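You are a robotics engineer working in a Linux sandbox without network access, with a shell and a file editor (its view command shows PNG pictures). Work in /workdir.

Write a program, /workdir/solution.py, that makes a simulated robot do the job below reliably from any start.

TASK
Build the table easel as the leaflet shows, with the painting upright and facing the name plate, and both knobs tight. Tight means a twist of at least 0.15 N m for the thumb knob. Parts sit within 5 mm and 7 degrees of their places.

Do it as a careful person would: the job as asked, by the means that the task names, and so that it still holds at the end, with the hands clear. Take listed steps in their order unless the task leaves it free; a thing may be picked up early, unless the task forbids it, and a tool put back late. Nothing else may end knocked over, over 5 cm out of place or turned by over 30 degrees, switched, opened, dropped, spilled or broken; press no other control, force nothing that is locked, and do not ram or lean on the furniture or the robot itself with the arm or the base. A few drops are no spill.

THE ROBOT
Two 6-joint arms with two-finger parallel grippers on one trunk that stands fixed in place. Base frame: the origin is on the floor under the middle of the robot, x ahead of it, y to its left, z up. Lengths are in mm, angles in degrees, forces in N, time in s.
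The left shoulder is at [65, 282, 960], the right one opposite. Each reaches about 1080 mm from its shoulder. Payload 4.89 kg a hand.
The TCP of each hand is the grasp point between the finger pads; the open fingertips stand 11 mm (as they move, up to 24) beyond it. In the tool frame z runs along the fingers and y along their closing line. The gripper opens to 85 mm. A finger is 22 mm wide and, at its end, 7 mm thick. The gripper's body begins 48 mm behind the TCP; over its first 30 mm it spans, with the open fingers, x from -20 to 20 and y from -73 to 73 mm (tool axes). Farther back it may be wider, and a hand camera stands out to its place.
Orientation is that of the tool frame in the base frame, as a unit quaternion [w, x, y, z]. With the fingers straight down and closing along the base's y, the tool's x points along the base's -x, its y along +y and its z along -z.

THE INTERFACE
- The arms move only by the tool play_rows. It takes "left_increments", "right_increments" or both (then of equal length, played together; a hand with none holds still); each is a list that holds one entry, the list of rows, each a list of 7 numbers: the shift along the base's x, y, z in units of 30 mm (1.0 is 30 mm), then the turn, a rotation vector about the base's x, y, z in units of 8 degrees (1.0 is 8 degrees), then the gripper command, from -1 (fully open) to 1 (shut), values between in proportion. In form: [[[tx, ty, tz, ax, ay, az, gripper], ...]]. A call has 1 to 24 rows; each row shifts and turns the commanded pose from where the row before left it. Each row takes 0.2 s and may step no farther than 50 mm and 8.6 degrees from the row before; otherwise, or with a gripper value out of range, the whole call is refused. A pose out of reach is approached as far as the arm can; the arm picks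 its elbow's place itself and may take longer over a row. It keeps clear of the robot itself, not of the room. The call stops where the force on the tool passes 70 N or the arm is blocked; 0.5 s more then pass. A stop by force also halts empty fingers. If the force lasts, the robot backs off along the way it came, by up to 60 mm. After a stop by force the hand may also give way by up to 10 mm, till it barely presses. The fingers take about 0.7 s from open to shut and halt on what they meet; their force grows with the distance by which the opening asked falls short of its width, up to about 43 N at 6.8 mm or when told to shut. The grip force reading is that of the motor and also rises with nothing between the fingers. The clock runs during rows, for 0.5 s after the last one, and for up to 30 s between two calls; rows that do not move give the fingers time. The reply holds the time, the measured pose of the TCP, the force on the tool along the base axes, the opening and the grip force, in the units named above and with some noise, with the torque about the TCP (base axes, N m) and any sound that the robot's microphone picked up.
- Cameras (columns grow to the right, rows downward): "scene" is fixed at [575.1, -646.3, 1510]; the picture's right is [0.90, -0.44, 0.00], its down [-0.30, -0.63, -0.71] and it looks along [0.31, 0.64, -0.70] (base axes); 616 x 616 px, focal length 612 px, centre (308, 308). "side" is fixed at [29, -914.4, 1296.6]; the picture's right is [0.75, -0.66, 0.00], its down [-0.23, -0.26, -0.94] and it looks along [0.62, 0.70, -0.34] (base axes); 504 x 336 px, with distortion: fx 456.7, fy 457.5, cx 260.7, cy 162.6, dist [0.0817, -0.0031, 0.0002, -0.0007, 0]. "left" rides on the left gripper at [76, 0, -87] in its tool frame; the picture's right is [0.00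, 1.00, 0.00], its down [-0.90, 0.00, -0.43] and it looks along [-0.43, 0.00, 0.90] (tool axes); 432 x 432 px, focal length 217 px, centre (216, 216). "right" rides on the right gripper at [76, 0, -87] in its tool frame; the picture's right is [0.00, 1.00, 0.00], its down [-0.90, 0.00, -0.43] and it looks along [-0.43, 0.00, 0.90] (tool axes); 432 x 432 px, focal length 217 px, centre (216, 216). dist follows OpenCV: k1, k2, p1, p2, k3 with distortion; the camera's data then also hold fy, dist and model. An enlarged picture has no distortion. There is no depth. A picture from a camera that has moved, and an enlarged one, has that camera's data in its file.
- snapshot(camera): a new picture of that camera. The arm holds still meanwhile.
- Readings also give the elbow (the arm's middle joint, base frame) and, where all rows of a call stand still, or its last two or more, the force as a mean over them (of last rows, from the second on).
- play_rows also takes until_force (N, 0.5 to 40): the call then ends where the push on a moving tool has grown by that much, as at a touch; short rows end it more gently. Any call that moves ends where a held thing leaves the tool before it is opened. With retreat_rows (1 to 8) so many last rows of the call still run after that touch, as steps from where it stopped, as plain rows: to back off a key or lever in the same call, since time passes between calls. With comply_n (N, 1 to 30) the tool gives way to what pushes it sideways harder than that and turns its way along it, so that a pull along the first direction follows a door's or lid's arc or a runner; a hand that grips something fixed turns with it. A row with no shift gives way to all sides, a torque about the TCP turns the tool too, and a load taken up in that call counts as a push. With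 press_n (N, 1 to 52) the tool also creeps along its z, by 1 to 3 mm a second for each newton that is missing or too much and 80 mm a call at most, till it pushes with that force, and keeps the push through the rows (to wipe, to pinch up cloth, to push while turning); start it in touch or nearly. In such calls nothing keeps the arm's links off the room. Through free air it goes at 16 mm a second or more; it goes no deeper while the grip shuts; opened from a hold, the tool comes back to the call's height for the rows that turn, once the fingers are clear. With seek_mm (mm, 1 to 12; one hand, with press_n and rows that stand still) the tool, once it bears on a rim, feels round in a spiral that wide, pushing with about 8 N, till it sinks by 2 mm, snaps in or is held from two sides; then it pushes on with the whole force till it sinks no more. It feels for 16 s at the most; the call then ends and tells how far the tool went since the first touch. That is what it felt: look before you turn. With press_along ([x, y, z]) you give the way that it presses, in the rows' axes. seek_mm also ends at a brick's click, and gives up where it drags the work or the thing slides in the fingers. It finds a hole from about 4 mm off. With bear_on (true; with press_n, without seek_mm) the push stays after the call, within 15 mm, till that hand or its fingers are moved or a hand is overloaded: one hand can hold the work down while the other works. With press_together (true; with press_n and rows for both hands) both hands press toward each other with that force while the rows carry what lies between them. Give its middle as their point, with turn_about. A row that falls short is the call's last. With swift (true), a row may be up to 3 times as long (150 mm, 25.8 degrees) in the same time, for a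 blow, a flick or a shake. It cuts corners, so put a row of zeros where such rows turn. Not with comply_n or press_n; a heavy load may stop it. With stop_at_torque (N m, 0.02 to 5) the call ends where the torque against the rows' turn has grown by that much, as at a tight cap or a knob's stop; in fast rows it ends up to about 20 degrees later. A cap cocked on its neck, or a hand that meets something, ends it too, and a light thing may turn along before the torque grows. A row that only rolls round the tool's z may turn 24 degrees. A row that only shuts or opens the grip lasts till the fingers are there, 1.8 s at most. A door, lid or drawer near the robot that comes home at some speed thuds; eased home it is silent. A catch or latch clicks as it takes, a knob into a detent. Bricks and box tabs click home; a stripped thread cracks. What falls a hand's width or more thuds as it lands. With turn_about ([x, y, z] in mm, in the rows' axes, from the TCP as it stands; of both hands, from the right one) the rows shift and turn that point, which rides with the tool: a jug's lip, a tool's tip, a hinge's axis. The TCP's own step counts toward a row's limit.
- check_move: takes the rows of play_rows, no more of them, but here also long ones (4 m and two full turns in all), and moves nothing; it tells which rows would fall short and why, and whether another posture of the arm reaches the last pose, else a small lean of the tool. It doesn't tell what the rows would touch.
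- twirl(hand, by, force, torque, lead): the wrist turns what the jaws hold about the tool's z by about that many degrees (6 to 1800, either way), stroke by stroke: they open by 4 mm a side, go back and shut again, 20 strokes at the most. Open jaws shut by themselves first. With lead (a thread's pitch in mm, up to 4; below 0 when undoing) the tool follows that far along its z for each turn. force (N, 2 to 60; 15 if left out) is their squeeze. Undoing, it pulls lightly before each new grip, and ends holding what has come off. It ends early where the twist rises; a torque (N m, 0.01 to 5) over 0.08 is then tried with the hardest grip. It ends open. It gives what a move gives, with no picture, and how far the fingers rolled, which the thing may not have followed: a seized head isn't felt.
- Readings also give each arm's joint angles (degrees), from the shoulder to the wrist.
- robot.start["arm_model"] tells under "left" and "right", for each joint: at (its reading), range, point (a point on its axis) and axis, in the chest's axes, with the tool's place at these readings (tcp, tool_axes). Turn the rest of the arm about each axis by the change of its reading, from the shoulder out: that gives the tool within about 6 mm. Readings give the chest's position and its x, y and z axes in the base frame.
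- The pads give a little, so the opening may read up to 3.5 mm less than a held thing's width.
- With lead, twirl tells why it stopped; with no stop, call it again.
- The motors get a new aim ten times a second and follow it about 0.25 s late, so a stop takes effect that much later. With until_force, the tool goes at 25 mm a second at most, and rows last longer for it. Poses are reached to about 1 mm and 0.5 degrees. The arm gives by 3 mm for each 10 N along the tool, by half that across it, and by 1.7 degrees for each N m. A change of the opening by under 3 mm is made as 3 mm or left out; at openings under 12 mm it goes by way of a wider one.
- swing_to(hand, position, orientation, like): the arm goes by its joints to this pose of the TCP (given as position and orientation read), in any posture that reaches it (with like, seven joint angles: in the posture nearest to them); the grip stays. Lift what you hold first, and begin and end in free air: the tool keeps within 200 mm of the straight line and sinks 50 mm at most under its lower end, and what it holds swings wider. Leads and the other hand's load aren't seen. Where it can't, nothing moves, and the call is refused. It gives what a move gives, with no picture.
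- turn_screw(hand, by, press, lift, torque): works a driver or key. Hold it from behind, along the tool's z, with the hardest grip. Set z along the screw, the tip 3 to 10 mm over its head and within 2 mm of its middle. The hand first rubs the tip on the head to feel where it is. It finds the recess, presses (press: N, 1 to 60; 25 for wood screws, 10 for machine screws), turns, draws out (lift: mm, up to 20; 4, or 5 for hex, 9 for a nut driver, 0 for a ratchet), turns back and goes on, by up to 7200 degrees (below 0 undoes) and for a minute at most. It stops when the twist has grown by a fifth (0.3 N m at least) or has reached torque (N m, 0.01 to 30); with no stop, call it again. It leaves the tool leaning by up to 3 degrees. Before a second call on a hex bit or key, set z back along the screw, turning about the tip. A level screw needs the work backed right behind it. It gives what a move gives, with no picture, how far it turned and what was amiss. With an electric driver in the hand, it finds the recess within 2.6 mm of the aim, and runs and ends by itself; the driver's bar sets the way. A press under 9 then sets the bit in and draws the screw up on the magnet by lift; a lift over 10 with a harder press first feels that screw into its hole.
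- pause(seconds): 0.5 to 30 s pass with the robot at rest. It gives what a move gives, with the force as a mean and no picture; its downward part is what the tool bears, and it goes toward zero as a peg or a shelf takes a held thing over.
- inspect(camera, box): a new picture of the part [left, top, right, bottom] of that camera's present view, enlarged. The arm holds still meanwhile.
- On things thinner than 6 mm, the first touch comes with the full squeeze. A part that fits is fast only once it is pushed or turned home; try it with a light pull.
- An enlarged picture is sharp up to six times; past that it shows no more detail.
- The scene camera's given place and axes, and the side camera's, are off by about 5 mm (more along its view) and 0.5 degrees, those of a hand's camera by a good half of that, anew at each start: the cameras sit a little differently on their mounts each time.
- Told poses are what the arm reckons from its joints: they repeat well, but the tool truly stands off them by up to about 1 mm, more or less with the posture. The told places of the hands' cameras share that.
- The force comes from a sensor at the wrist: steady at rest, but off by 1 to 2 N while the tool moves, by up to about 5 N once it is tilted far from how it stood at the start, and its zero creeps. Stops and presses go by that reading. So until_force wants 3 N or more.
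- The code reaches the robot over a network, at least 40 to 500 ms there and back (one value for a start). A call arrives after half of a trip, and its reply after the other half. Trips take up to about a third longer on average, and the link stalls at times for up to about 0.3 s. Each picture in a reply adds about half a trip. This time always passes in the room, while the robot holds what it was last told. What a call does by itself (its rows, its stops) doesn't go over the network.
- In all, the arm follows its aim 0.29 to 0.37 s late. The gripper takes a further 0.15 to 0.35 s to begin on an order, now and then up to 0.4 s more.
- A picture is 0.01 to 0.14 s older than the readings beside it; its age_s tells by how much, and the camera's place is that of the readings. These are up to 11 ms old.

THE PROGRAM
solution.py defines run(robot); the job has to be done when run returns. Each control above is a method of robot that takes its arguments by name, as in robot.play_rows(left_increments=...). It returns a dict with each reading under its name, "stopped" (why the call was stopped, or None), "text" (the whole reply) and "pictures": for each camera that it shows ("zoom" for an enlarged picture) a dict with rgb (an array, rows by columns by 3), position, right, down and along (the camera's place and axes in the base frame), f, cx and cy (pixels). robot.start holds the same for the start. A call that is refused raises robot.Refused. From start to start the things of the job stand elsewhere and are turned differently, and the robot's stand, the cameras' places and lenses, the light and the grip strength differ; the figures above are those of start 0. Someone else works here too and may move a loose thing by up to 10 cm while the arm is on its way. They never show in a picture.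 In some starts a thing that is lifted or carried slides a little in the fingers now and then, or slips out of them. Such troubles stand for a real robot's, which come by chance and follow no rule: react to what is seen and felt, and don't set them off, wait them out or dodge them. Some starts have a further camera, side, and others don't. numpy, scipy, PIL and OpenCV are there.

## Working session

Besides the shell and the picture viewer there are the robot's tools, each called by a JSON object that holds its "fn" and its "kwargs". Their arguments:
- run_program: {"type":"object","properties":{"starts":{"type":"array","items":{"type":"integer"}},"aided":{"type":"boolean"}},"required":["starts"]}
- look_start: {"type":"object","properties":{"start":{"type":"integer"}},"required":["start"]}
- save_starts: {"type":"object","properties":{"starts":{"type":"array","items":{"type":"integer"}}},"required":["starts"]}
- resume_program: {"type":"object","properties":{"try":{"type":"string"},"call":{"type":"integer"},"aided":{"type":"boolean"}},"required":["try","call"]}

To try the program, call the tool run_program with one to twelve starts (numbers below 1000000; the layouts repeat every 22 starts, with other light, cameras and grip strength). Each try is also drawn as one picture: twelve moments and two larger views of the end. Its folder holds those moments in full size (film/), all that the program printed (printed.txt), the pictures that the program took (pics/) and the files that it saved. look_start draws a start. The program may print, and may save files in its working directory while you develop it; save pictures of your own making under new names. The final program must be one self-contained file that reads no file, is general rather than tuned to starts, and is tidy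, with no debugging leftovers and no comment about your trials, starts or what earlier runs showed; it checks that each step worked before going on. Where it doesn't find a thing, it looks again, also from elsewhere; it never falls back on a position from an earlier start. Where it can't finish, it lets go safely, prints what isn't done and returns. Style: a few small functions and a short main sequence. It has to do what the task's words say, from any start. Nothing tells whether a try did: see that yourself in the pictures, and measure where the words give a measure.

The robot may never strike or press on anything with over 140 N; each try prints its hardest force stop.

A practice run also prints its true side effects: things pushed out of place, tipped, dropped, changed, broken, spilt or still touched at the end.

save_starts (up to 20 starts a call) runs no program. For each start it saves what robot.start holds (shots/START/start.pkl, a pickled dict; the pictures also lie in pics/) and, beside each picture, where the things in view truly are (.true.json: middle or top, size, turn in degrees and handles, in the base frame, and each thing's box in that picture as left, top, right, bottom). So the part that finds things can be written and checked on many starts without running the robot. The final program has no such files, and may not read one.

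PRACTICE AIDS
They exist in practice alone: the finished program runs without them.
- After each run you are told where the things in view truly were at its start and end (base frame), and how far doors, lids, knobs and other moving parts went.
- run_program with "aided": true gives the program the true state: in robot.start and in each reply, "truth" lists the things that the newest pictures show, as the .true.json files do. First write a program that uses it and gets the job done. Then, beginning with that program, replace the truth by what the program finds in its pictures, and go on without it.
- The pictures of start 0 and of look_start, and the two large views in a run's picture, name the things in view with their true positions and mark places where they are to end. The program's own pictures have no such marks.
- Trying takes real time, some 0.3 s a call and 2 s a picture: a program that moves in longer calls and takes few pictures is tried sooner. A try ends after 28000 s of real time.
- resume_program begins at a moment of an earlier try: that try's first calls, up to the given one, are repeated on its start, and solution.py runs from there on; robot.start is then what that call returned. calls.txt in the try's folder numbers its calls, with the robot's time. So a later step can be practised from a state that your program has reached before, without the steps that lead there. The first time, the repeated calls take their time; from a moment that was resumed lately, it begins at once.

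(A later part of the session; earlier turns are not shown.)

```bash
cd /workdir/dev; ls -la; wc -l *.py; cat build.sh; cat a_geometry.py
```

```text
total 164
drwxr-xr-x 2 agent agent  4096 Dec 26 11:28 .
drwxr-xr-x 9 agent agent  4096 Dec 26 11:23 ..
-rw-r--r-- 1 agent agent 12023 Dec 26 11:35 a_geometry.py
-rw-r--r-- 1 agent agent  7303 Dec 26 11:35 b_vision.py
-rwxr-xr-x 1 agent agent   127 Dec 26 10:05 build.sh
-rw-r--r-- 1 agent agent  8530 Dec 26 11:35 c_robot.py
-rw-r--r-- 1 agent agent 10201 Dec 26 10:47 d_plan.py
-rw-r--r-- 1 agent agent  6390 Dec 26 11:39 e_find.py
-rw-r--r-- 1 agent agent 12203 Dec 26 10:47 f_job.py
-rw-r--r-- 1 agent agent   742 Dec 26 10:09 lib.py
-rw-r--r-- 1 agent agent  1418 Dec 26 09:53 o_calib.py
-rw-r--r-- 1 agent agent  4867 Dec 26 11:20 o_fing.py
-rw-r--r-- 1 agent agent  1511 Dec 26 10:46 o_knob.py
-rw-r--r-- 1 agent agent  1110 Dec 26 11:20 o_lens.py
-rw-r--r-- 1 agent agent  1965 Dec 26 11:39 o_plan.py
-rw-r--r-- 1 agent agent   530 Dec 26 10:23 o_refit.py
-rw-r--r-- 1 agent agent   925 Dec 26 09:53 o_resid.py
-rw-r--r-- 1 agent agent  1090 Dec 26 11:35 o_s.py
-rw-r--r-- 1 agent agent   916 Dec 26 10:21 o_shape.py
-rw-r--r-- 1 agent agent  1118 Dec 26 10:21 o_shape2.py
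-rw-r--r-- 1 agent agent   766 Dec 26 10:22 o_shape3.py
-rw-r--r-- 1 agent agent   731 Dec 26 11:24 t_collect.py
-rw-r--r-- 1 agent agent   888 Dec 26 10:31 t_job.py
-rw-r--r-- 1 agent agent  4875 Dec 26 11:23 t_log.py
-rw-r--r-- 1 agent agent   483 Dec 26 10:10 t_resume.py
-rw-r--r-- 1 agent agent  2057 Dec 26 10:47 t_truth.py
-rw-r--r-- 1 agent agent   148 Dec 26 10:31 t_x.py
-rw-r--r-- 1 agent agent  1836 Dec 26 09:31 util.py
-rw-r--r-- 1 agent agent  2295 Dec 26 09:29 x0.py
  267 a_geometry.py
  140 b_vision.py
  181 c_robot.py
  190 d_plan.py
  116 e_find.py
  276 f_job.py
   16 lib.py
   28 o_calib.py
   80 o_fing.py
   31 o_knob.py
   18 o_lens.py
   34 o_plan.py
    9 o_refit.py
   21 o_resid.py
   19 o_s.py
   13 o_shape.py
   19 o_shape2.py
   17 o_shape3.py
   18 t_collect.py
   27 t_job.py
  120 t_log.py
   16 t_resume.py
   47 t_truth.py
    6 t_x.py
   35 util.py
   44 x0.py
 1788 total
#!/bin/bash
cd /workdir/dev; cat [a-h]_*.py "$@" > ../solution.py; python -m py_compile ../solution.py && wc -l ../solution.py
"""Builds the table easel: posts, collars, ledge, painting, clamp bar, rail, knobs, crest, plate.

Poses are 4 x 4 matrices in the base frame (mm, degrees). A part's frame lies in the middle of
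its underside, with x along its length and -y toward its front.
"""
from functools import cached_property
from itertools import product

import cv2
import numpy as np
from numpy.linalg import inv, norm
from scipy.ndimage import gaussian_filter1d, maximum_filter1d
from scipy.spatial.transform import Rotation

TABLE = 740.0
X, Y, Z = np.eye(3)


class Trouble(Exception):
    """A step did not work out."""


class Lost(Trouble):
    """A part is not where it was thought to be."""


# ---------------------------------------------------------------- poses

def shift(x=0.0, y=0.0, z=0.0):
    T = np.eye(4)
    T[:3, 3] = x, y, z
    return T


def turn(vector, about=(0, 0, 0)):
    """Rotation by a rotation vector (degrees) about a point."""
    T = np.eye(4)
    T[:3, :3] = Rotation.from_rotvec(vector, degrees=True).as_matrix()
    T[:3, 3] = about - T[:3, :3] @ about
    return T


def carry(T, points):
    return np.asarray(points, float) @ T[:3, :3].T + T[:3, 3]


def gap(A, B):
    """Shift and rotation vector that lead from pose A to pose B."""
    return B[:3, 3] - A[:3, 3], Rotation.from_matrix(B[:3, :3] @ A[:3, :3].T).as_rotvec(degrees=True)


def line(A, B, step=40.0, angle=7.0):
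    """Evenly spaced poses from A (left out) to B."""
    d, r = gap(A, B)
    n = int(max(norm(d) / step, norm(r) / angle)) + 1
    return [shift(*d * k / n) @ turn(r * k / n, A[:3, 3]) @ A for k in range(1, n + 1)]


def heading(T):
    return np.degrees(np.arctan2(T[1, 0], T[0, 0]))


def tool(point, yaw=0.0, lean=0.0):
    """Fingers down at a point; they lean toward the heading yaw, away from the camera."""
    return shift(*point) @ turn(yaw * Z) @ turn((180 - lean) * Y)


def twist(slide=(0, 0, 0), axis=(0, 0, 0), about=(0, 0, 0)):
    """A small motion: a slide (mm) and a turn (degrees) about a point."""
    w = np.radians(axis)
    return np.r_[slide - np.cross(w, about), w]


def flow(motion):
    """The rigid motion that a twist leads to."""
    v, w = motion[:3], motion[3:]
    return shift(*v + np.cross(w, v) / 2 + np.cross(w, np.cross(w, v)) / 6) @ turn(np.degrees(w))


# ---------------------------------------------------------------- the parts' shapes

def oblong(lx, ly, z, x=0.0, y=0.0):
    return np.array([(x + a * lx / 2, y + b * ly / 2, z) for a, b in ((1, 1), (-1, 1), (-1, -1), (1, -1))])


def circle(r, z, n=12):
    a = (np.arange(n) + 0.5) * 2 * np.pi / n
    return np.c_[r * np.cos(a), r * np.sin(a), np.full(n, z)]


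def edge(a, b, face, other, outline=False, pitch=2.5):
    """Samples along an edge: point, direction, normals of both faces, seen only as an outline."""
    n = max(2, round(norm(b - a) / pitch))
    rest = np.r_[(b - a) / norm(b - a), face / norm(face), other / norm(other), outline]
    return [np.r_[a + (b - a) * (k + 0.8) / (n + 0.6), rest] for k in range(n)]


def loft(*rings, round_=False):
    """Edges of the convex body that spans these polygons."""
    rings = np.array(rings)
    along = np.roll(rings, -1, 1) - rings
    sides = np.cross(along[:-1], np.diff(rings, axis=0))
    cap = np.cross(along[0, 0], along[0, 1])
    faces = [np.tile(-cap, (rings.shape[1], 1)), *sides, np.tile(cap, (rings.shape[1], 1))]
    out = []
    for i, k in product(range(len(rings)), range(rings.shape[1])):
        out += edge(rings[i, k], rings[i, k] + along[i, k], faces[i][k], faces[i + 1][k])
        if i:
            out += edge(rings[i - 1, k], rings[i, k], faces[i][k], faces[i][k - 1], round_)
    return out


def block(lx, ly, top, bottom=0.0):
    return loft(oblong(lx, ly, bottom), oblong(lx, ly, top))


def rim(ring, normal=Z):
    return [s for a, b in zip(ring, np.roll(ring, -1, 0)) for s in edge(a, b, normal, normal)]


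def bores(ring, depth, places):
    """Rims of holes that go right through, at these places along x."""
    return [s for x in places for s in rim(ring + (x, 0, depth)) + rim(ring + (x, 0, 0), -Z)]


SPAN = 88.0                              # posts to either side of the easel's middle
POST_LINE, SLOT_LINE = 7.0, -37.3        # sockets and name plate slot in the base
SHOULDER = 166.0                         # a post's wood; the stud stands on it
HOLE, MORTISE = oblong(15.4, 15.4, 0), oblong(21.4, 7.4, 0)
DISC = circle(25, 0, n=24)[:, [1, 2, 0]] + (0, 0, 36)
STAMP = [oblong(64 - d, 18.6 - d, -3.1)[:, [0, 2, 1]] + 22 * Z for d in (0, 2.4)]
# Edges of one half of the open gripper that its own camera sees (tool frame).
JAW = np.array([
    [(11, -49.72, -25.5), (11, -49.47, 4.88)], [(11, -44.35, -25.72), (11, -44.37, 4.74)],
    [(11, -48.59, -26.97), (11, -44.59, -26.75)], [(8.56, -50.05, 10.81), (8.56, -44.48, 10.44)],
    [(-11, -42.97, -25.28), (-11, -42.98, 2.79)], [(4.98, -42.98, 10.74), (-5.01, -42.98, 10.74)],
    [(18.16, -31, -48.18), (18.16, -20.95, -59.94)], [(18.39, -39.55, -56.09), (18.39, -32.43, -64.44)],
    [(11.37, -14.59, -49.74), (11.37, -8.04, -49.75)], [(11.43, -6.96, -49.99), (11.43, -1.05, -51.58)],
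    [(7.51, -66.49, -34.04), (7.51, -60.69, -31.85)], [(-10.05, -59.61, -54.09), (-10.05, -61.07, -42.72)]])
EDGES = {
    'base': block(230, 110, 30) + rim(oblong(72, 7.4, 30, 0, SLOT_LINE))
    + rim(oblong(15, 15, 30, SPAN, POST_LINE)) + rim(oblong(15, 15, 30, -SPAN, POST_LINE)),
    'post': loft(oblong(10, 10, 0), oblong(14, 14, 2), oblong(14, 14, SHOULDER - 2.7), oblong(10.4, 10.4, SHOULDER))
    + loft(circle(3, SHOULDER), circle(3, 184.6), circle(2, 186), round_=True),
    'collar': block(28, 28, 20) + bores(HOLE, 20, [0]),
    'ledge': block(220, 42, 18) + bores(HOLE, 18, [-SPAN, SPAN]) + rim(oblong(133, 10.6, 18)),
    'painting': block(130, 6, 90),
    'bar': block(220, 28, 16) + bores(HOLE, 16, [-SPAN, SPAN]) + rim(oblong(133, 10.6, 0), -Z),
    'rail': block(220, 26, 12) + bores(circle(4, 0, n=16), 12, [-SPAN, SPAN]) + bores(MORTISE, 12, [0]),
    'knob': loft(circle(13.5, 5.5), circle(13.5, 16), circle(9, 20), round_=True)
    + loft(circle(7.5, 0), circle(7.5, 5.5), round_=True),
    'crest': block(22, 7, 9) + block(30, 12, 15, 9) + loft(DISC - 6 * Y, DISC + 6 * Y, round_=True),
    'plate': block(70, 6, 34) + [s for ring in STAMP for s in rim(ring, -Y)],
    'post block': block(170, 60, 26),
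    'panel block': block(170, 110, 18),
    'leaflet': block(196, 426, 268),
    'fingers': [s for a, b in np.r_[JAW, JAW * (1, -1, 1)] for s in edge(a, b, X, X, pitch=1.2)],
}
EDGES = {kind: np.array(samples) for kind, samples in EDGES.items()}
SIZE = {kind: np.ptp(samples[:, :3], axis=0) for kind, samples in EDGES.items()}
# Solid boxes of each kind of part: length, width, bottom, top.
SOLIDS = {kind: [(lx, ly, 0, lz)] for kind, (lx, ly, lz) in SIZE.items()}
SOLIDS['fingers'] = []
SOLIDS['leaflet'] = [(196, 426, 0, 90), (132, 426, 90, 180), (68, 426, 180, 268)]
SOLIDS['post'] = [(10, 10, 0, SHOULDER), (14, 14, 2, SHOULDER - 3), (4.2, 4.2, SHOULDER, 184.6)]
SOLIDS['knob'] = [(11, 11, 0, 20), (19, 19, 5.5, 16), (26, 7, 5.5, 16), (7, 26, 5.5, 16)]
SOLIDS['crest'] = [(22, 7, 0, 9), (30, 12, 9, 56), (48, 12, 29, 43), (12, 12, 56, 60)]


class Part:
    def __init__(self, kind, T):
        self.kind, self.T = kind, T

    def at(self, x=0.0, y=0.0, z=0.0):
        return carry(self.T, (x, y, z))

    def middle(self):
        return self.at(z=SIZE[self.kind][2] / 2)

    def points(self, every=1):
        return carry(self.T, EDGES[self.kind][::every, :3])


class Solids:
    """The boxes of some parts, for questions of distance and of sight."""

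    def __init__(self, parts):
        boxes = [(inv(p.T @ shift(z=(lo + hi) / 2)), (lx / 2, ly / 2, (hi - lo) / 2))
                 for p in parts for lx, ly, lo, hi in SOLIDS[p.kind]]
        self.frames = np.array([b[0] for b in boxes]).reshape(-1, 4, 4)
        self.half = np.array([b[1] for b in boxes]).reshape(-1, 1, 3)

    def local(self, points):
        return points @ self.frames[:, :3, :3].transpose(0, 2, 1) + self.frames[:, None, :3, 3]

    def distance(self, points):
        out = np.abs(self.local(points)) - self.half
        return (norm(np.maximum(out, 0), axis=2) + np.minimum(out.max(2), 0)).min(0, initial=1e3)

    def hide(self, eye, points):
        start, half = self.local(eye[None]), self.half - 0.3
        ray = self.local(points) - start + 1e-9
        a, b = (-half - start) / ray, (half - start) / ray
        enter, leave = np.minimum(a, b).max(2), np.maximum(a, b).min(2)
        return ((enter < leave) & (enter < 1) & (leave > 0)).any(0)


# ---------------------------------------------------------------- the arm's shape

UPPER, FORE, ASIDE, WRIST, HAND = 425.0, 392.2, 133.3, 100.0, 242.0


def joints(side, T):
    """Swing, upper arm, elbow, wrist pitch, wrist yaw and roll (radians), or None if out of reach."""
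    z = T[:3, 2]
    w = T[:3, 3] - HAND * z - (60, side * 420, 960)
    if np.hypot(w[0], w[1]) < 280:
        return None
    swing = np.arctan2(w[1], w[0]) + side * np.arcsin(ASIDE / np.hypot(w[0], w[1]))
    ahead, left = np.array([[np.cos(swing), np.sin(swing), 0], [-np.sin(swing), np.cos(swing), 0]])
    link = np.array([-z[2] * left[1], z[2] * left[0], z[0] * left[1] - z[1] * left[0]])
    link /= norm(link) + 1e-9
    r, h = (w - WRIST * link) @ ahead, w[2] - WRIST * link[2]
    bend = (r * r + h * h - UPPER ** 2 - FORE ** 2) / (2 * UPPER * FORE)
    pitch = np.arctan2(link[2], link @ ahead)
    roll = np.arctan2(T[:3, 1] @ link, -T[:3, 0] @ link)
    if not -0.8 < bend < 0.985 or abs(roll) > 2.95 or abs(z @ left) > 0.88 or not -1.0 < pitch < 1.5:
        return None
    elbow = np.arccos(bend)
    upper = np.arctan2(r, h) - np.arctan2(FORE * np.sin(elbow), UPPER + FORE * bend)
    return np.array([swing, upper, elbow, pitch, np.arcsin(z @ left), roll])


def links(side, q):
    """Tool pose and the balls (x, y, z, radius) of forearm and wrist at these joint angles."""
    swing, upper, elbow, pitch, yaw, roll = q
    ahead, left = np.array([[np.cos(swing), np.sin(swing), 0], [-np.sin(swing), np.cos(swing), 0]])
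    knee = (60, side * 420, 960) + UPPER * (np.sin(upper) * ahead + np.cos(upper) * Z)
    end = knee + FORE * (np.sin(upper + elbow) * ahead + np.cos(upper + elbow) * Z)
    link = np.cos(pitch) * ahead + np.sin(pitch) * Z
    z = np.cos(yaw) * (np.sin(pitch) * ahead - np.cos(pitch) * Z) + np.sin(yaw) * left
    across = np.cos(yaw) * left - np.sin(yaw) * (np.sin(pitch) * ahead - np.cos(pitch) * Z)
    first = end - side * ASIDE * left
    T = shift(*first + WRIST * link + HAND * z)
    T[:3, :3] = np.c_[np.sin(roll) * across - np.cos(roll) * link, np.cos(roll) * across + np.sin(roll) * link, z]
    balls = np.r_[np.linspace(knee, end, 9), np.linspace(end + side * 30 * left, first, 5),
                  np.linspace(first - 30 * link, first + WRIST * link, 4), [first + WRIST * link - 30 * z]]
    return T, np.c_[balls, np.full(len(balls), 52.0)]


def fingertip(opening):
    """How far the fingertips stand beyond the TCP."""
    return np.sqrt(57.0 ** 2 - (opening / 2 - 5) ** 2) - 32.0


def gripper(opening):
    """Balls (x, y, z, radius) of the gripper in the tool frame."""
    tip, y = fingertip(opening), opening / 2
    finger = [(x, y + 3.5, tip - 3.5 - 7 * k, 3.6) for x in (-7.5, 0, 7.5) for k in range(5)]
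    finger += [(x, y + dy, tip - dz, r) for x in (-6, 6)
               for dy, dz, r in ((8, 27, 7), (12, 40, 9), (22, 50, 11))]
    finger += [(x, dy, z, 13) for x in (-7, 7) for dy, z in
               ((10, -61), (28, -61), (44 + y * 0.38, tip - 66), (48 + y * 0.28, -75), (46 + y * 0.3, -92))]
    body = [(0, 0, -85, 27), (0, 0, -112, 39)] + [(0, 0, z, 43) for z in (-140, -170, -200)]
    body += [(x, dy, z, 13) for dy in (-7, 7) for x, z in ((-45, -102), (-45, -120), (50, -125))]
    body += [(x, dy, z, 12) for dy in (-9, 9) for x, z in ((80, -97), (73, -107), (87, -109), (80, -118))]
    return np.r_[finger, np.array(finger) * (1, -1, 1, 1), body]
```

```bash
cd /workdir/dev; cat b_vision.py c_robot.py
```

```text
# ---------------------------------------------------------------- fitting parts to pictures

class View:
    """A picture, its camera's pose, and the balls of the robot that may hide things in it."""

    def __init__(self, picture, eye, balls):
        self.rgb, self.eye, self.balls = picture['rgb'], eye, balls
        self.f, self.centre = picture['f'], np.array([picture['cx'], picture['cy']]) - 0.5

    @cached_property
    def image(self):
        return 16 * np.sqrt(self.rgb.astype(np.float32) + 8)

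    def project(self, points):
        p = carry(inv(self.eye), points)
        return self.centre + self.f * p[..., :2] / np.maximum(p[..., 2:], 1)

    def sample(self, pixels):
        u, v = np.clip(pixels, -9, 9999).astype(np.float32).reshape(len(pixels), -1, 2).transpose(2, 0, 1)
        values = cv2.remap(self.image, u, v, cv2.INTER_LINEAR, borderMode=cv2.BORDER_REPLICATE)
        return values.reshape(*pixels.shape[:-1], 3)

    def shows(self, points, border=5):
        """Which points lie in the picture and not behind the robot."""
        pixels = self.project(points)
        inside = ((pixels > border) & (pixels < np.array(self.rgb.shape[1::-1]) - border)).all(1)
        rays, balls = points[inside] - self.eye[:3, 3], self.balls[:, :3] - self.eye[:3, 3]
        along = np.clip(rays @ balls.T, 0, (rays ** 2).sum(1, keepdims=True)) / norm(rays, axis=1, keepdims=True)
        miss = (balls ** 2).sum(1) - 2 * along * (rays @ balls.T) / norm(rays, axis=1, keepdims=True) + along ** 2
        inside[inside] = (miss > (self.balls[:, 3] + 1) ** 2).all(1)
        return inside


def visible_edges(part, view, others):
    """Points and directions of those edges of a part that the view shows."""
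    samples, eye = EDGES[part.kind], view.eye[:3, 3]
    sight = carry(inv(part.T), eye) - samples[:, :3]
    one, two = ((samples[:, k:k + 3] * sight).sum(1) / norm(sight, axis=1) for k in (6, 9))
    samples = samples[(one * two < 0) | ((np.minimum(one, two) > 0.2) & (samples[:, 12] == 0))]
    points, directions = carry(part.T, samples[:, :3]), samples[:, 3:6] @ part.T[:3, :3].T
    seen = view.shows(points) & ~Solids([part, *others]).hide(eye, points)
    return points[seen], directions[seen]


def edge_profiles(part, views, others, reach):
    """For each visible edge point: pixels moved per unit twist, and the contrast across the edge."""
    gains, profiles = [np.zeros((0, 6))], [np.zeros((0, 2 * reach + 1))]
    for view in views:
        points, directions = visible_edges(part, view, others)
        if not len(points):
            continue
        pixels = view.project(points)
        along = view.project(points + 0.1 * directions) - pixels
        along /= norm(along, axis=1, keepdims=True) + 1e-9
        across = along[:, ::-1] * (1, -1)
        gain = np.stack([((view.project(points + 0.01 * e) - pixels) * across).sum(1) for e in (X, Y, Z)], 1) * 100
        grid = (pixels[:, None, None] + np.arange(-reach - 3, reach + 4)[:, None, None] * across[:, None, None]
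                + np.arange(-2, 3)[:, None] * along[:, None, None])
        contrast = norm(gaussian_filter1d(view.sample(grid).mean(2), 1.0, axis=1, order=1), axis=2)[:, 3:-3]
        gains.append(np.c_[gain, np.cross(points, gain)])
        profiles.append(contrast)
    return np.vstack(gains), np.vstack(profiles)


def edge_offsets(profiles, width):
    """Where the nearest clear edge lies in each profile (pixels), and how much it is trusted."""
    reach, rows = profiles.shape[1] // 2, np.arange(len(profiles))
    middle = profiles[:, 1:-1]
    peaks = middle * (middle >= profiles[:, :-2]) * (middle > profiles[:, 2:])
    best = (peaks * np.exp(-0.5 * (np.arange(1 - reach, reach) / width) ** 2)).argmax(1)
    a, b, c = (profiles[rows, best + k] for k in range(3))
    offsets = best + 1 - reach + np.clip(0.5 * (c - a) / (2 * b - a - c + 1e-6), -0.5, 0.5)
    clear = peaks[rows, best] ** 2 / (peaks[rows, best] ** 2 + 3.0 ** 2)
    return offsets, clear / (1 + (offsets / (0.6 * width)) ** 2) ** 2


def best_step(gains, profiles):
    """The grid point, within one unit of each freedom, that lays the most edge points on contrast."""
    reach, every = profiles.shape[1] // 2, len(gains) // 300 + 1
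    gains, profiles = gains[::every], profiles[::every]
    spans, pitch = np.percentile(np.abs(gains), 90, axis=0), 1.5
    while np.prod(2 * (spans // pitch) + 1) > 9000:
        pitch *= 1.1
    slack = int(pitch * 0.5)
    support = maximum_filter1d(profiles / (profiles + 6.0), 2 * slack + 1, axis=1)
    support = gaussian_filter1d(support, 0.5 + slack / 2, axis=1)
    axes = [np.arange(-n, n + 1) / max(n, 1) for n in spans // pitch]
    grid = np.stack(np.meshgrid(*axes), -1).reshape(-1, len(axes))
    columns = np.clip(np.rint(grid @ gains.T).astype(int) + reach, 0, 2 * reach)
    score = support[np.arange(len(gains)), columns].mean(1)
    return grid[(score * (1 - 0.02 * (grid ** 2).sum(1))).argmax()]


def match(part, views, others):
    """The share of a part's visible edges that the views show where they should be."""
    offsets, trust = edge_offsets(edge_profiles(part, views, others, 9)[1], 1.5)
    return float(np.mean((trust > 0.12) / (1 + (offsets / 1.3) ** 6))) if len(trust) >= 8 else 0.0


def fit(part, views, others, freedoms, noise=2.0):
    """Moves a part onto its edges in the views, and gives its match there.

    freedoms are twists, each as large as its doubt; noise is the doubt of an edge point in pixels.
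    """
    freedoms, moved = np.array(freedoms), np.zeros(len(freedoms))
    start = part.T
    for scale in (1.0, 0.3):
        gains, _ = edge_profiles(part, views, others, 1)
        if len(gains) < 8:
            return 0.0
        reach = int(min(150, np.abs(gains @ freedoms.T).sum(1).max() * scale)) + 4
        gains, profiles = edge_profiles(part, views, others, reach)
        moved += scale * best_step(gains @ freedoms.T * scale, profiles)
        part.T = flow(moved @ freedoms) @ start
    for width in (4.0, 3.0, 2.0, 2.0, 1.5):
        gains, profiles = edge_profiles(part, views, others, 9)
        offsets, trust = edge_offsets(profiles, width)
        gains = gains @ freedoms.T
        weighted = gains.T * trust / noise ** 2
        moved += np.linalg.solve(weighted @ gains + np.eye(len(moved)), weighted @ offsets - moved)
        part.T = flow(moved @ freedoms) @ start
    return match(part, views, others)


def lying(part, mm=8.0, degrees=5.0, loose=0.3):
    """Freedoms of a part that rests on something level; loose is the doubt of height and tilt."""
    foot = part.at()
    return [twist(mm * X), twist(mm * Y), twist(axis=degrees * Z, about=part.middle()), twist(loose * Z),
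            twist(axis=loose * X, about=foot), twist(axis=loose * Y, about=foot)]


def true_lens(picture, mount):
    """Where a hand's camera truly sits in the tool frame, from how it sees the open fingers."""
    view, fingers = View(picture, mount, np.zeros((0, 4))), Part('fingers', np.eye(4))
    fit(fingers, [view], [], [twist(mm) for mm in (7 * X, 5 * Y, 9 * Z)])
    freedoms = [twist(2 * e) for e in (X, Y, Z)] + [twist(axis=0.25 * e, about=mount[:3, 3]) for e in (X, Y, Z)]
    quality = fit(fingers, [view], [], freedoms, noise=0.5)
    return inv(fingers.T) @ mount if quality > 0.7 else None


# ---------------------------------------------------------------- the hands

def camera_pose(picture):
    T = shift(*picture['position'])
    T[:3, :3] = Rotation.from_matrix(np.c_[picture['right'], picture['down'], picture['along']]).as_matrix()
    return T


class Hand:
    """One arm with its gripper and camera."""

    def __init__(self, cell, name, side):
        self.cell, self.name, self.side = cell, name, side
        self.aim = self.pose()                                  # the commanded pose
        self.opening, self.asked = 85.0, 85.0
        self.held = self.hold = None                            # a part, and its pose in the tool frame
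        self.picture = cell.robot.start['pictures'][name]
        self.mount = inv(self.aim) @ camera_pose(self.picture)  # the camera as told
        self.lens = self.mount                                  # the camera as calibrated
        self.home = tool((440, side * 400, 1060))

    def reading(self, what):
        return self.cell.readings[f'{self.name}_{what}']

    def pose(self):
        T = shift(*self.reading('position'))
        T[:3, :3] = Rotation.from_quat(np.roll(self.reading('orientation'), -1)).as_matrix()
        return T

    def balls(self, T=None, opening=None):
        """The balls of gripper, wrist and forearm with the tool at T; None if out of reach."""
        q = joints(self.side, self.aim if T is None else T)
        if q is None and T is not None:
            return None
        balls = gripper(self.opening if opening is None else opening)
        balls[:, :3] = carry(self.aim if T is None else T, balls[:, :3])
        return balls if q is None else np.r_[balls, links(self.side, q)[1]]

    def occluders(self, T):
        """The gripper's balls that stand before its own camera."""
        balls = gripper(self.opening)
        balls = balls[norm(balls[:, :3] - self.lens[:3, 3], axis=1) > 45]
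        return np.c_[carry(T, balls[:, :3]), balls[:, 3]]

    def room(self, T, solids, opening=None, load=None):
        """The least distance of the arm at T, and of its load (tool frame), from the solids."""
        balls = self.balls(T, opening)
        if balls is None:
            return -1e3
        if load is not None:
            balls = np.r_[balls, np.c_[carry(T, load), np.zeros(len(load))]]
        return (np.minimum(solids.distance(balls[:, :3]), balls[:, 2] - TABLE + 4) - balls[:, 3]).min()

    def note(self, reply):
        self.cell.readings.update(reply)
        if self.held:
            self.held.T = self.pose() @ self.hold
        return reply['stopped']

    def follow(self, poses, rest=0, **options):
        """Plays rows through these poses and tells why they stopped early, if they did."""
        poses = list(poses) + [poses[-1] if poses else self.aim] * rest
        for i in range(0, len(poses), 24):
            path = [self.aim] + poses[i:i + 24]
            rows = [[*(d / 30).tolist(), *(r / 8).tolist(), 1 - self.asked / 42.5]
                    for d, r in map(gap, path, path[1:])]
            stopped = self.note(self.cell.robot.play_rows(**{f'{self.name}_increments': [rows]}, **options))
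            self.aim = self.pose() if stopped else path[-1]
            if stopped and "row's line" in stopped:
                way = path[-1][:3, 3] - path[0][:3, 3]
                self.aim = shift(*way * (way @ (self.aim - path[0])[:3, 3]) / (way @ way)) @ path[0]
            if self.held and self.reading('opening') < self.opening - 3.5:
                kind, self.held = self.held.kind, None
                raise Lost(f'the {kind} slipped out of the fingers')
            if stopped:
                return stopped
        return None

    def move(self, T, step=40.0, rest=0):
        """Goes straight to T."""
        self.glide(line(self.aim, T, step), rest)

    def glide(self, poses, rest=0):
        stopped = self.follow(poses, rest)
        if stopped:
            raise Trouble(f'the {self.name} hand {stopped}')

    def open(self, opening):
        self.asked = float(np.clip(opening, 0, 85))
        self.follow([self.aim])
        self.opening = float(np.clip(self.reading('opening'), 0, 85))

    def raised(self, T, height):
        """Joint angles for T lifted by this much, and drawn in as far as the reach demands."""
        inward = (60, self.side * 420, T[2, 3]) - T[:3, 3]
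        for pull in range(0, 260, 20):
            q = joints(self.side, shift(*height * Z + pull * inward / norm(inward)) @ T)
            if q is not None:
                return q
        raise Trouble(f'the {self.name} hand cannot reach there')

    def route(self, goal):
        """Poses that lead to the goal, over the lowest height that clears everything."""
        solids = self.cell.solids(but=[self.held])
        load = carry(self.hold, EDGES[self.held.kind][::4, :3]) if self.held else None
        ends = [self.room(T, solids, load=load) for T in (self.aim, goal)]
        best = (-1e9, None)
        for height in (0, 830, 880, 930, 980, 1030, 1080, 1130, 1180):
            stops = [self.raised(T, max(0, h - T[2, 3])) for T, h in
                     ((self.aim, 0), (self.aim, height), (goal, height), (goal, 0))]
            path = []
            for a, b in zip(stops, stops[1:]):
                n = int(np.abs((b - a) * (1000, 900, 600, 400, 400, 200)).sum() / 22) + 1
                path += [links(self.side, a + (b - a) * k / n)[0] for k in range(1, n + 1)]
            spare = min(self.room(T, solids, load=load) - min(25, *(end - 2 + 0.25 * norm((T - E)[:3, 3])
                        for end, E in zip(ends, (self.aim, goal)))) for T in path)
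            best = max(best, (spare, path), key=lambda option: option[0])
            if spare >= 0:
                break
        rows = [self.aim]
        for T, following in zip(best[1], best[1][1:]):
            d, r = gap(rows[-1], following)
            if norm(d) > 44 or norm(r) > 8:
                rows += line(rows[-1], T, 46, 8.3)
        return rows[1:] + line(rows[-1], goal, 46, 8.3)

    def travel(self, goal, rest=0):
        """Goes to the goal through free air, with the other hand at home."""
        for other in self.cell.hands:
            if other is not self and goal is not self.home and norm((other.aim - other.home)[:3, 3]) > 5:
                other.travel(other.home)
        self.glide(self.route(goal), rest)
        d, r = gap(self.aim, self.pose())
        if rest and (norm(d) > 1.5 or norm(r) > 0.6):
            self.aim = self.pose()
            self.move(goal, rest=rest)

    def look(self, points=None, margin=0.0):
        """A picture from the hand's camera, enlarged to these points if any are given."""
        box = window(self.picture, self.aim @ self.lens, points, margin)
        picture = self.cell.robot.inspect(camera=self.name, box=box)['pictures']['zoom']
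        T = camera_pose(picture) @ inv(self.mount)
        view = View(picture, T @ self.lens, self.occluders(T))
        view.tool = T
        return view


def window(picture, eye, points, margin):
    """The square of a camera's picture that holds these points and a margin (mm) around them."""
    size = picture['rgb'].shape[0]
    if points is None:
        return [0, 0, size, size]
    p = carry(inv(eye), points)
    pixels = np.clip((picture['cx'], picture['cy']) + picture['f'] * p[:, :2] / np.maximum(p[:, 2:], 1), 0, size)
    side = int(np.clip(np.ptp(pixels, axis=0).max() + 2 * margin * picture['f'] / p[:, 2].mean(), size / 5, size))
    left, top = np.clip((pixels.min(0) + pixels.max(0) - side) / 2, 0, size - side).astype(int).tolist()
    return [left, top, left + side, top + side]


class Cell:
    """The robot and what it knows of the table."""

    def __init__(self, robot):
        self.robot, self.readings = robot, dict(robot.start)
        self.parts, self.seated, self.table = {}, [], None
        self.hands = [Hand(self, 'left', 1), Hand(self, 'right', -1)]

    def others(self, *but):
        return [part for part in self.parts.values() if part not in but]

    def solids(self, but=()):
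        return Solids(self.others(*but))

    def look(self, points=None, margin=0.0):
        """A picture from the scene camera, enlarged to these points if any are given."""
        start = self.robot.start['pictures']['scene']
        box = window(start, camera_pose(start), points, margin)
        picture = self.robot.inspect(camera='scene', box=box)['pictures']['zoom']
        return View(picture, camera_pose(picture), np.vstack([hand.balls() for hand in self.hands]))
```

```bash
cd /workdir/dev; cat d_plan.py e_find.py
```

```text
# ---------------------------------------------------------------- planning

SOCKET = 6.0                             # the sockets' floor above the table
# The leaflet's steps in order: each part's seat in the base's frame.
SEATS = {
    'post 1': (SPAN, POST_LINE, SOCKET), 'post 2': (-SPAN, POST_LINE, SOCKET),
    'collar 1': (SPAN, POST_LINE, 30), 'collar 2': (-SPAN, POST_LINE, 30),
    'ledge': (0, POST_LINE, 50),
    'painting': (0, POST_LINE, 56),
    'bar': (0, POST_LINE, 137),
    'rail': (0, POST_LINE, SOCKET + SHOULDER),
    'knob 1': (SPAN, POST_LINE, SOCKET + SHOULDER + 12), 'knob 2': (-SPAN, POST_LINE, SOCKET + SHOULDER + 12),
    'crest': (0, POST_LINE, SOCKET + SHOULDER + 3),
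    'plate': (0, SLOT_LINE, 20),
}
# Heights above the table at which a part's underside is clear of everything that it goes onto.
ENTRY = {'post': 30, 'painting': 68, 'crest': SOCKET + SHOULDER + 12, 'plate': 30}
ENTRY.update(dict.fromkeys(('collar', 'ledge', 'bar', 'rail', 'knob'), SOCKET + 186))
# Turns about z under which a part looks the same.
ALIKE = {'post': (0, 90, 180, 270), 'collar': (0, 90, 180, 270), 'knob': range(0, 360, 30),
         'ledge': (0, 180), 'bar': (0, 180), 'rail': (0, 180), 'crest': (0, 180)}
FLAT = ('collar', 'knob', 'ledge', 'bar', 'rail')
LIFT = 30.0


class Grip:
    """Where the tool stands in a part's frame, the width that it holds, and how awkward that is."""

    def __init__(self, point, yaw, lean, width, depth=None, floor=2.5, cost=0.0):
        s, c = abs(np.sin(np.radians(lean))), np.cos(np.radians(lean))
        if depth is None:                # as deep as the floor allows
            depth = (point[2] - floor - 11 * s) / c
        self.T = tool(point, yaw, lean) @ shift(z=depth - fingertip(width))
        self.lean, self.width, self.open = lean, width, min(width + 18, 85)
        self.cost = cost + abs(lean) / 10


def bar_grips(width, height):
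    return [Grip((x, 0, height / 2), yaw, lean, width, cost=abs(x) / 20)
            for x in (0, -20, 20, -45, 45) for yaw in (0, 180) for lean in (0, 15, 30, -15, -30)]


def hole_grips(kind, y, hole):
    """Grips for dragging: a corner of one finger in a square hole, the other finger outside."""
    half, grips = SIZE[kind] / 2, []
    for end, lean in product((1, -1), (25, 35, 42)):
        s, c = np.sin(np.radians(lean)), np.cos(np.radians(lean))
        for out, wall in ((end * X, half[0] - SPAN), (Y, half[1] - y), (-Y, half[1] + y)):
            width = wall - hole / 2
            for ahead in (np.cross(out, Z), np.cross(Z, out)):
                corner = ((end * SPAN, y, 2 * half[2] + 1.2 - hole * s * c) + out * (wall - width / 2)
                          + ahead * hole * (s * s - 0.5))
                yaw = np.degrees(np.arctan2(ahead[1], ahead[0]))
                grips.append(Grip(corner + 11 * (c * ahead + s * Z), yaw, lean, width, 0, cost=40 / width))
                grips[-1].open = width + 8
    return grips


GRIPS = {
    'post': [Grip((0, 0, SHOULDER - 18), yaw, lean, 14, 14) for yaw in ALIKE['post'] for lean in (0, 15, 30, 40)],
    'collar': [Grip((0, 0, 12), yaw, lean, 28) for yaw in ALIKE['collar'] for lean in (0, 20, 35, 42, -35, -42)],
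    'knob': [Grip((0, 0, 11), yaw, lean, 26, floor=4 - abs(lean) / 25) for yaw in ALIKE['knob'] for lean in (0, 20, 38, -35)],
    'ledge': bar_grips(42, 18), 'bar': bar_grips(28, 16), 'rail': bar_grips(26, 12),
    'painting': [Grip((x, 0, 77), yaw, lean, 6, 13, cost=abs(x) / 20)
                 for x in (0, -30, 30) for yaw in (0, 180) for lean in (0, 15, 30)],
    'crest': [Grip((0, 0, 42), yaw, lean, 12, 12) for yaw in (0, 180) for lean in (0, 15, 30, 40)]
    + [Grip((0, 0, 36), yaw, lean, 50, 10, cost=6) for yaw in (90, 270) for lean in (0, 25)],
    'plate': [Grip((0, 0, 25), 90, lean, 70, floor=13) for lean in (15, 22, 30, 40)]
    + [Grip((0, 0, 25), 270, -36, 70, floor=13)],
}
DRAGS = {'base': hole_grips('base', POST_LINE, 15), 'ledge': hole_grips('ledge', 0, 15.4),
         'bar': hole_grips('bar', 0, 15.4)}


def strain(hand, poses, solids, opening):
    """How awkward these tool poses are for the arm; infinite if out of reach or in collision."""
    angles = [joints(hand.side, T) for T in poses]
    if any(q is None for q in angles):
        return np.inf
    room = min(hand.room(T, solids, opening) for T in poses)
    elbow, roll = np.degrees(min(q[2] for q in angles)), np.degrees(max(abs(q[5]) for q in angles))
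    return np.inf if room < 2 else max(0, 35 - elbow) / 5 + (roll / 110) ** 3 + max(0, 6 - room)


def plan_carry(cell, part, goal, rise, before, after, seating=True):
    """The best (cost, hand, grip, goal) to lift a part from among 'before' and lower it among 'after'.

    Without 'before', only the setting down is planned.
    """
    best = (np.inf, None, None, None)
    for grip, hand in product(GRIPS[part.kind], cell.hands):
        if grip.cost >= best[0] or (seating and part.kind == 'knob' and grip.lean):
            continue
        cost = grip.cost
        if before:
            cost += strain(hand, [shift(z=z) @ part.T @ grip.T for z in (0, LIFT)], before, grip.open)
        for yaw in ALIKE.get(part.kind, (0,)) if seating and before else (0,):
            if cost < best[0]:
                end = goal @ turn(yaw * Z)
                poses = [shift(z=z) @ end @ grip.T for z in np.linspace(0, rise, int(rise / 35) + 2)]
                total = cost + strain(hand, poses, after, min(grip.width + 8, 85))
                best = min(best, (total, hand, grip, end), key=lambda option: option[0])
    return best


def plan_seating(cell, name, site, away=(), source=None):
    """plan_carry for a step, with the easel built up to it on this site and some parts away."""
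    part, done = cell.parts[name], list(SEATS)[:list(SEATS).index(name)]
    built = [Part('base', site)] + [Part(cell.parts[n].kind, site @ shift(*SEATS[n])) for n in done]
    solids = Solids(built + cell.others(part, *away, *(cell.parts[n] for n in done + ['base'])))
    rise = ENTRY[part.kind] - SEATS[name][2] + 22
    source = source or (None if part in away else part)
    return plan_carry(cell, source or part, site @ shift(*SEATS[name]), rise, source and solids, solids)


def plan_drag(cell, part, goal, away=()):
    """The best (cost, hand, grip) to drag a part to the goal by one of its holes."""
    path, solids = [part.T] + line(part.T, goal, 30, 10), cell.solids(but=[part, *away])
    path += [shift(z=15) @ part.T, shift(z=15) @ goal]
    options = [(grip.cost + strain(hand, [T @ grip.T for T in path], solids, grip.open), hand, grip)
               for grip, hand in product(DRAGS[part.kind], cell.hands)]
    return min([(np.inf, None, None)] + options, key=lambda option: option[0])


def sweep(part, goal):
    return Solids([Part(part.kind, T) for T in [part.T] + line(part.T, goal, 20, 8)])


def on_table(cell, kind, T, margin):
    corners = carry(T, oblong(*SIZE[kind][:2], 0))[:, :2]
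    return ((corners > cell.table[0] + margin) & (corners < cell.table[1] - margin)).all()


def choose_site(cell):
    """Where both arms can work on the base, and the parts that have to make way for it."""
    base, options = cell.parts['base'], []
    others = cell.others(base)
    outlines = [part.points(5) for part in others]
    spots = [shift(x, y, TABLE) @ turn((heading(base.T) + yaw) * Z)
             for x, y, yaw in product(range(660, 841, 20), range(-160, 161, 20), range(-90, 91, 15))]
    for site in [base.T] + spots:
        posts = carry(site, [SEATS['post 1'], SEATS['post 2']])
        left, right = (norm(posts[:, :2] - (60, y), axis=1) for y in (420, -420))
        stretch = max(left.mean(), right.mean(), np.minimum(left, right).max())
        if stretch > 870 or not on_table(cell, 'base', site, 8):
            continue
        swept = sweep(base, site)
        tower = Solids([Part('rail', site @ shift(y=POST_LINE))])
        away = [part for part, outline in zip(others, outlines) if swept.distance(outline).min() < 10
                or (part.kind in FLAT and tower.distance(part.at()[None])[0] < 70)]
        if all(part.kind in FLAT for part in away):
            d, r = gap(base.T, site)
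            cost = 10 * len(away) + norm(d) / 50 + norm(r) / 30 + max(0, max(stretch, right.max()) - 830) / 8
            options.append((cost, site, away))
    best, tried = (np.inf, None, None), 0
    for cost, site, away in sorted(options, key=lambda option: option[0]):
        if site is not base.T:
            cost += plan_drag(cell, base, site, away)[0]
        for name in ('plate', 'knob 1', 'knob 2', 'painting', 'crest', *list(SEATS)[:5], 'bar', 'rail'):
            if cost < best[0]:
                step = plan_seating(cell, name, site, away)[0]
                if np.isinf(step) and cell.parts[name].kind in FLAT:
                    step = 10 + plan_seating(cell, name, site, [*away, cell.parts[name]])[0]
                cost += step * 0.5
        best = min(best, (cost, site, away), key=lambda option: option[0])
        tried += np.isfinite(best[0])
        if tried >= 12:
            break
    if best[1] is None:
        raise Trouble('there is no place for the base within reach of both arms')
    return best[1:]


def free_spots(cell, name, site):
    """Places on the table, nearest first, that are out of the way and from which the part can be seated."""
    part, base = cell.parts[name], cell.parts['base']
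    taken, swept = cell.solids(but=[part]), sweep(base, site)
    outline = EDGES[part.kind][::5, :3]
    yaws = range(0, 360, 30) if part.kind != 'knob' else (heading(part.T),)
    spots = [(np.hypot(x - part.T[0, 3], y - part.T[1, 3]) + abs((yaw - heading(part.T) + 180) % 360 - 180) / 2, x, y, yaw)
             for x, y, yaw in product(range(600, 921, 25), range(-650, 651, 25), yaws)]
    for _, x, y, yaw in sorted(spots):
        T = shift(x, y, TABLE) @ turn(yaw * Z)
        if np.hypot(x - 60, abs(y) - 420) < 880 and on_table(cell, part.kind, T, 25):
            points = carry(T, outline)
            if min(taken.distance(points).min(), swept.distance(points).min()) > 24:
                if plan_seating(cell, name, site, source=Part(part.kind, T))[0] < 9:
                    yield T


# ---------------------------------------------------------------- finding the parts

PITCH = 2.5
GRID = np.stack(np.meshgrid(np.arange(530, 1180, PITCH), np.arange(-700, 700, PITCH), indexing='ij'), -1)
# Colours against the table's wood, as logarithms: red over green, blue over green, green.
COLOURS = {'base': (0.06, 0.12, -0.31), 'ledge': (-0.81, 0.34, 0.22), 'bar': (0.24, -0.14, 0.1),
           'rail': (0.02, 0.17, -0.19), 'collar': (-0.05, -0.39, 0.37), 'knob': (0.6, 0.17, -0.39),
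           'post block': (0.04, -0.02, 0.25), 'panel block': (0.02, 0.0, 0.3)}
# Where parts stand in their blocks.
RACKS = {'post block': {'post 1': (55, 0, 6), 'post 2': (-55, 0, 6), 'crest': (0, 0, 17)},
         'panel block': {'painting': (0, 35, 6), 'plate': (0, -35, 8)}}


class Overhead:
    """The table as seen from straight above, put together from several views."""

    def __init__(self, views):
        self.views, self.weights, self.tints = views, [], []
        coarse = np.dstack([GRID[::4, ::4], np.full(GRID[::4, ::4].shape[:2], TABLE + 15)])
        for view in views:
            shown = view.shows(coarse.reshape(-1, 3)).reshape(coarse.shape[:2]).astype(np.uint8)
            weight = cv2.erode(shown, None) * (400 / norm(coarse - view.eye[:3, 3], axis=2)) ** 4
            self.weights.append(cv2.resize(weight.astype(np.float32), GRID.shape[1::-1])[..., None])
            wood = (shown > 0) & (abs(coarse[..., :2] - (800, 0.7 * view.eye[1, 3])) < (160, 250)).all(2)
            self.tints.append(np.median(view.sample(view.project(coarse[wood])), axis=0))

    def photo(self, height):
        """The colours, in the terms of COLOURS, of what lies at this height."""
        points = np.dstack([GRID, np.full(GRID.shape[:2], TABLE + height)])
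        logs = sum(2 * np.log(view.sample(view.project(points)) / tint) * weight
                   for view, weight, tint in zip(self.views, self.weights, self.tints)) / (sum(self.weights) + 1e-4)
        return logs @ np.float32([[1, 0, 0], [-1, -1, 1], [0, 1, 0]])


def mean_at(image, offsets):
    """For each cell of the grid, the image's mean at these offsets (mm) from it."""
    steps, (rows, columns) = np.rint(offsets[:, :2] / PITCH).astype(int) + 100, image.shape
    padded = np.pad(image, 100)
    return sum(padded[i:i + rows, j:j + columns] for i, j in steps) / len(steps)


def peaks(score, yaws, count):
    """Poses on the table with the highest scores, well apart; score maps a turn to a grid of them."""
    scores = np.array([score(turn(yaw * Z)) for yaw in yaws])
    best = scores.max(0)
    for _ in range(count):
        i, j = np.unravel_index(best.argmax(), best.shape)
        yield best[i, j], shift(*GRID[i, j], TABLE) @ turn(yaws[scores[:, i, j].argmax()] * Z)
        best[norm(GRID - GRID[i, j], axis=2) < 15] = 0


def candidates(overhead, kind):
    """Poses at which a part's colour fills the outline of its top and ends there."""
    lx, ly, lz = SIZE[kind]
    photo, colour = overhead.photo(lz), np.float32(COLOURS[kind])
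    spread = np.float32((0.08, 0.08, 0.25)) + 0.3 * abs(colour) * (1, 1, 0)
    likeness = cv2.GaussianBlur(np.exp(-0.5 * (((photo - colour) / spread) ** 2).sum(2)), None, 0.7)
    along = np.linspace(0.2, 0.8, 3)[:, None] if lx < 50 else np.linspace(0.06, 0.94, 12)[:, None]
    inner, outer = ([a + along * (b - a) for a, b in zip(ring, np.roll(ring, -1, 0))]
                    for ring in (oblong(lx + d, ly + d, 0) for d in (-10 if kind == 'knob' else -7, 7)))

    def score(R):
        steps = [mean_at(likeness, carry(R, a)) - mean_at(likeness, carry(R, b)) for a, b in zip(inner, outer)]
        return np.prod(np.maximum(steps, 0.03), axis=0) ** 0.25

    return peaks(score, {'knob': (0,), 'collar': range(0, 90, 10)}.get(kind, range(0, 180, 3)), 18 if kind in RACKS else 4)


def find_leaflet(overhead):
    """The standing leaflet, known by the white of its foot."""
    photo = overhead.photo(0)
    white = ((photo[..., 1] > 0.15) & (photo[..., 2] > 0.15)).astype(np.float32)
    foot = np.array([(-90, y, 0) for y in np.linspace(-200, 200, 21)])
    before = np.r_[foot - 16 * X, [(-85, y, 0) for y in (-240, -225, 225, 240)]]
    score, T = next(peaks(lambda R: mean_at(white, carry(R, foot + 96 * X)) - mean_at(white, carry(R, before + 96 * X)),
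                          range(-30, 31, 3), 1))
    return Part('leaflet', T @ shift(x=96)) if score > 0.4 else None


def kind_of(name):
    return name.rstrip(' 12')


def best_group(overhead, name, riders, others, last):
    """The likeliest part of this name with the riders that stand on it, or nothing."""
    kind, views, taken, best = kind_of(name), overhead.views, Solids(others), (0, {})
    guesses = list(candidates(overhead, kind)) + ([(0.3, last.T)] if last and name not in SEATS else [])
    for (score, T), yaw in product(guesses, (0, 180) if name not in SEATS else (0,)):
        part = Part(kind, T @ turn(yaw * Z))
        if score < 0.12 or taken.distance(np.r_[part.points(3), [part.middle()]]).min() < -4:
            continue
        group = {n: Part(kind_of(n), part.T @ shift(*at)) for n, at in riders.items()}
        quality = fit(part, views, others + list(group.values()), lying(part, 5, 4 if SIZE[kind][0] > 50 else 15, 1))
        group = {name: part} | {n: Part(kind_of(n), part.T @ shift(*at)) for n, at in riders.items()}
        borne = [match(group[n], views, others + [p for p in group.values() if p is not group[n]]) for n in riders]
        merit = (quality + np.mean(borne or quality)) / 2
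        if merit > 0.6:
            best = max(best, (merit + score / 2, group), key=lambda option: option[0])
    return best[1]


def identify(cell, overhead):
    """Finds all parts anew, and gives the names of those that it misses."""
    leaflet, missing = find_leaflet(overhead), []
    found = {'leaflet': leaflet} if leaflet else {}
    for name in ('base', 'ledge', 'bar', 'rail', *RACKS, 'collar 1', 'collar 2', 'knob 1', 'knob 2'):
        if name not in cell.seated:
            riders = {n: at for n, at in RACKS.get(name, SEATS if name == 'base' else {}).items()
                      if (n in cell.seated) == (name == 'base')}
            group = best_group(overhead, name, riders, list(found.values()), cell.parts.get(name))
            missing += [] if group else [name]
            found.update(group)
    cell.parts.update(found)
    return missing
```

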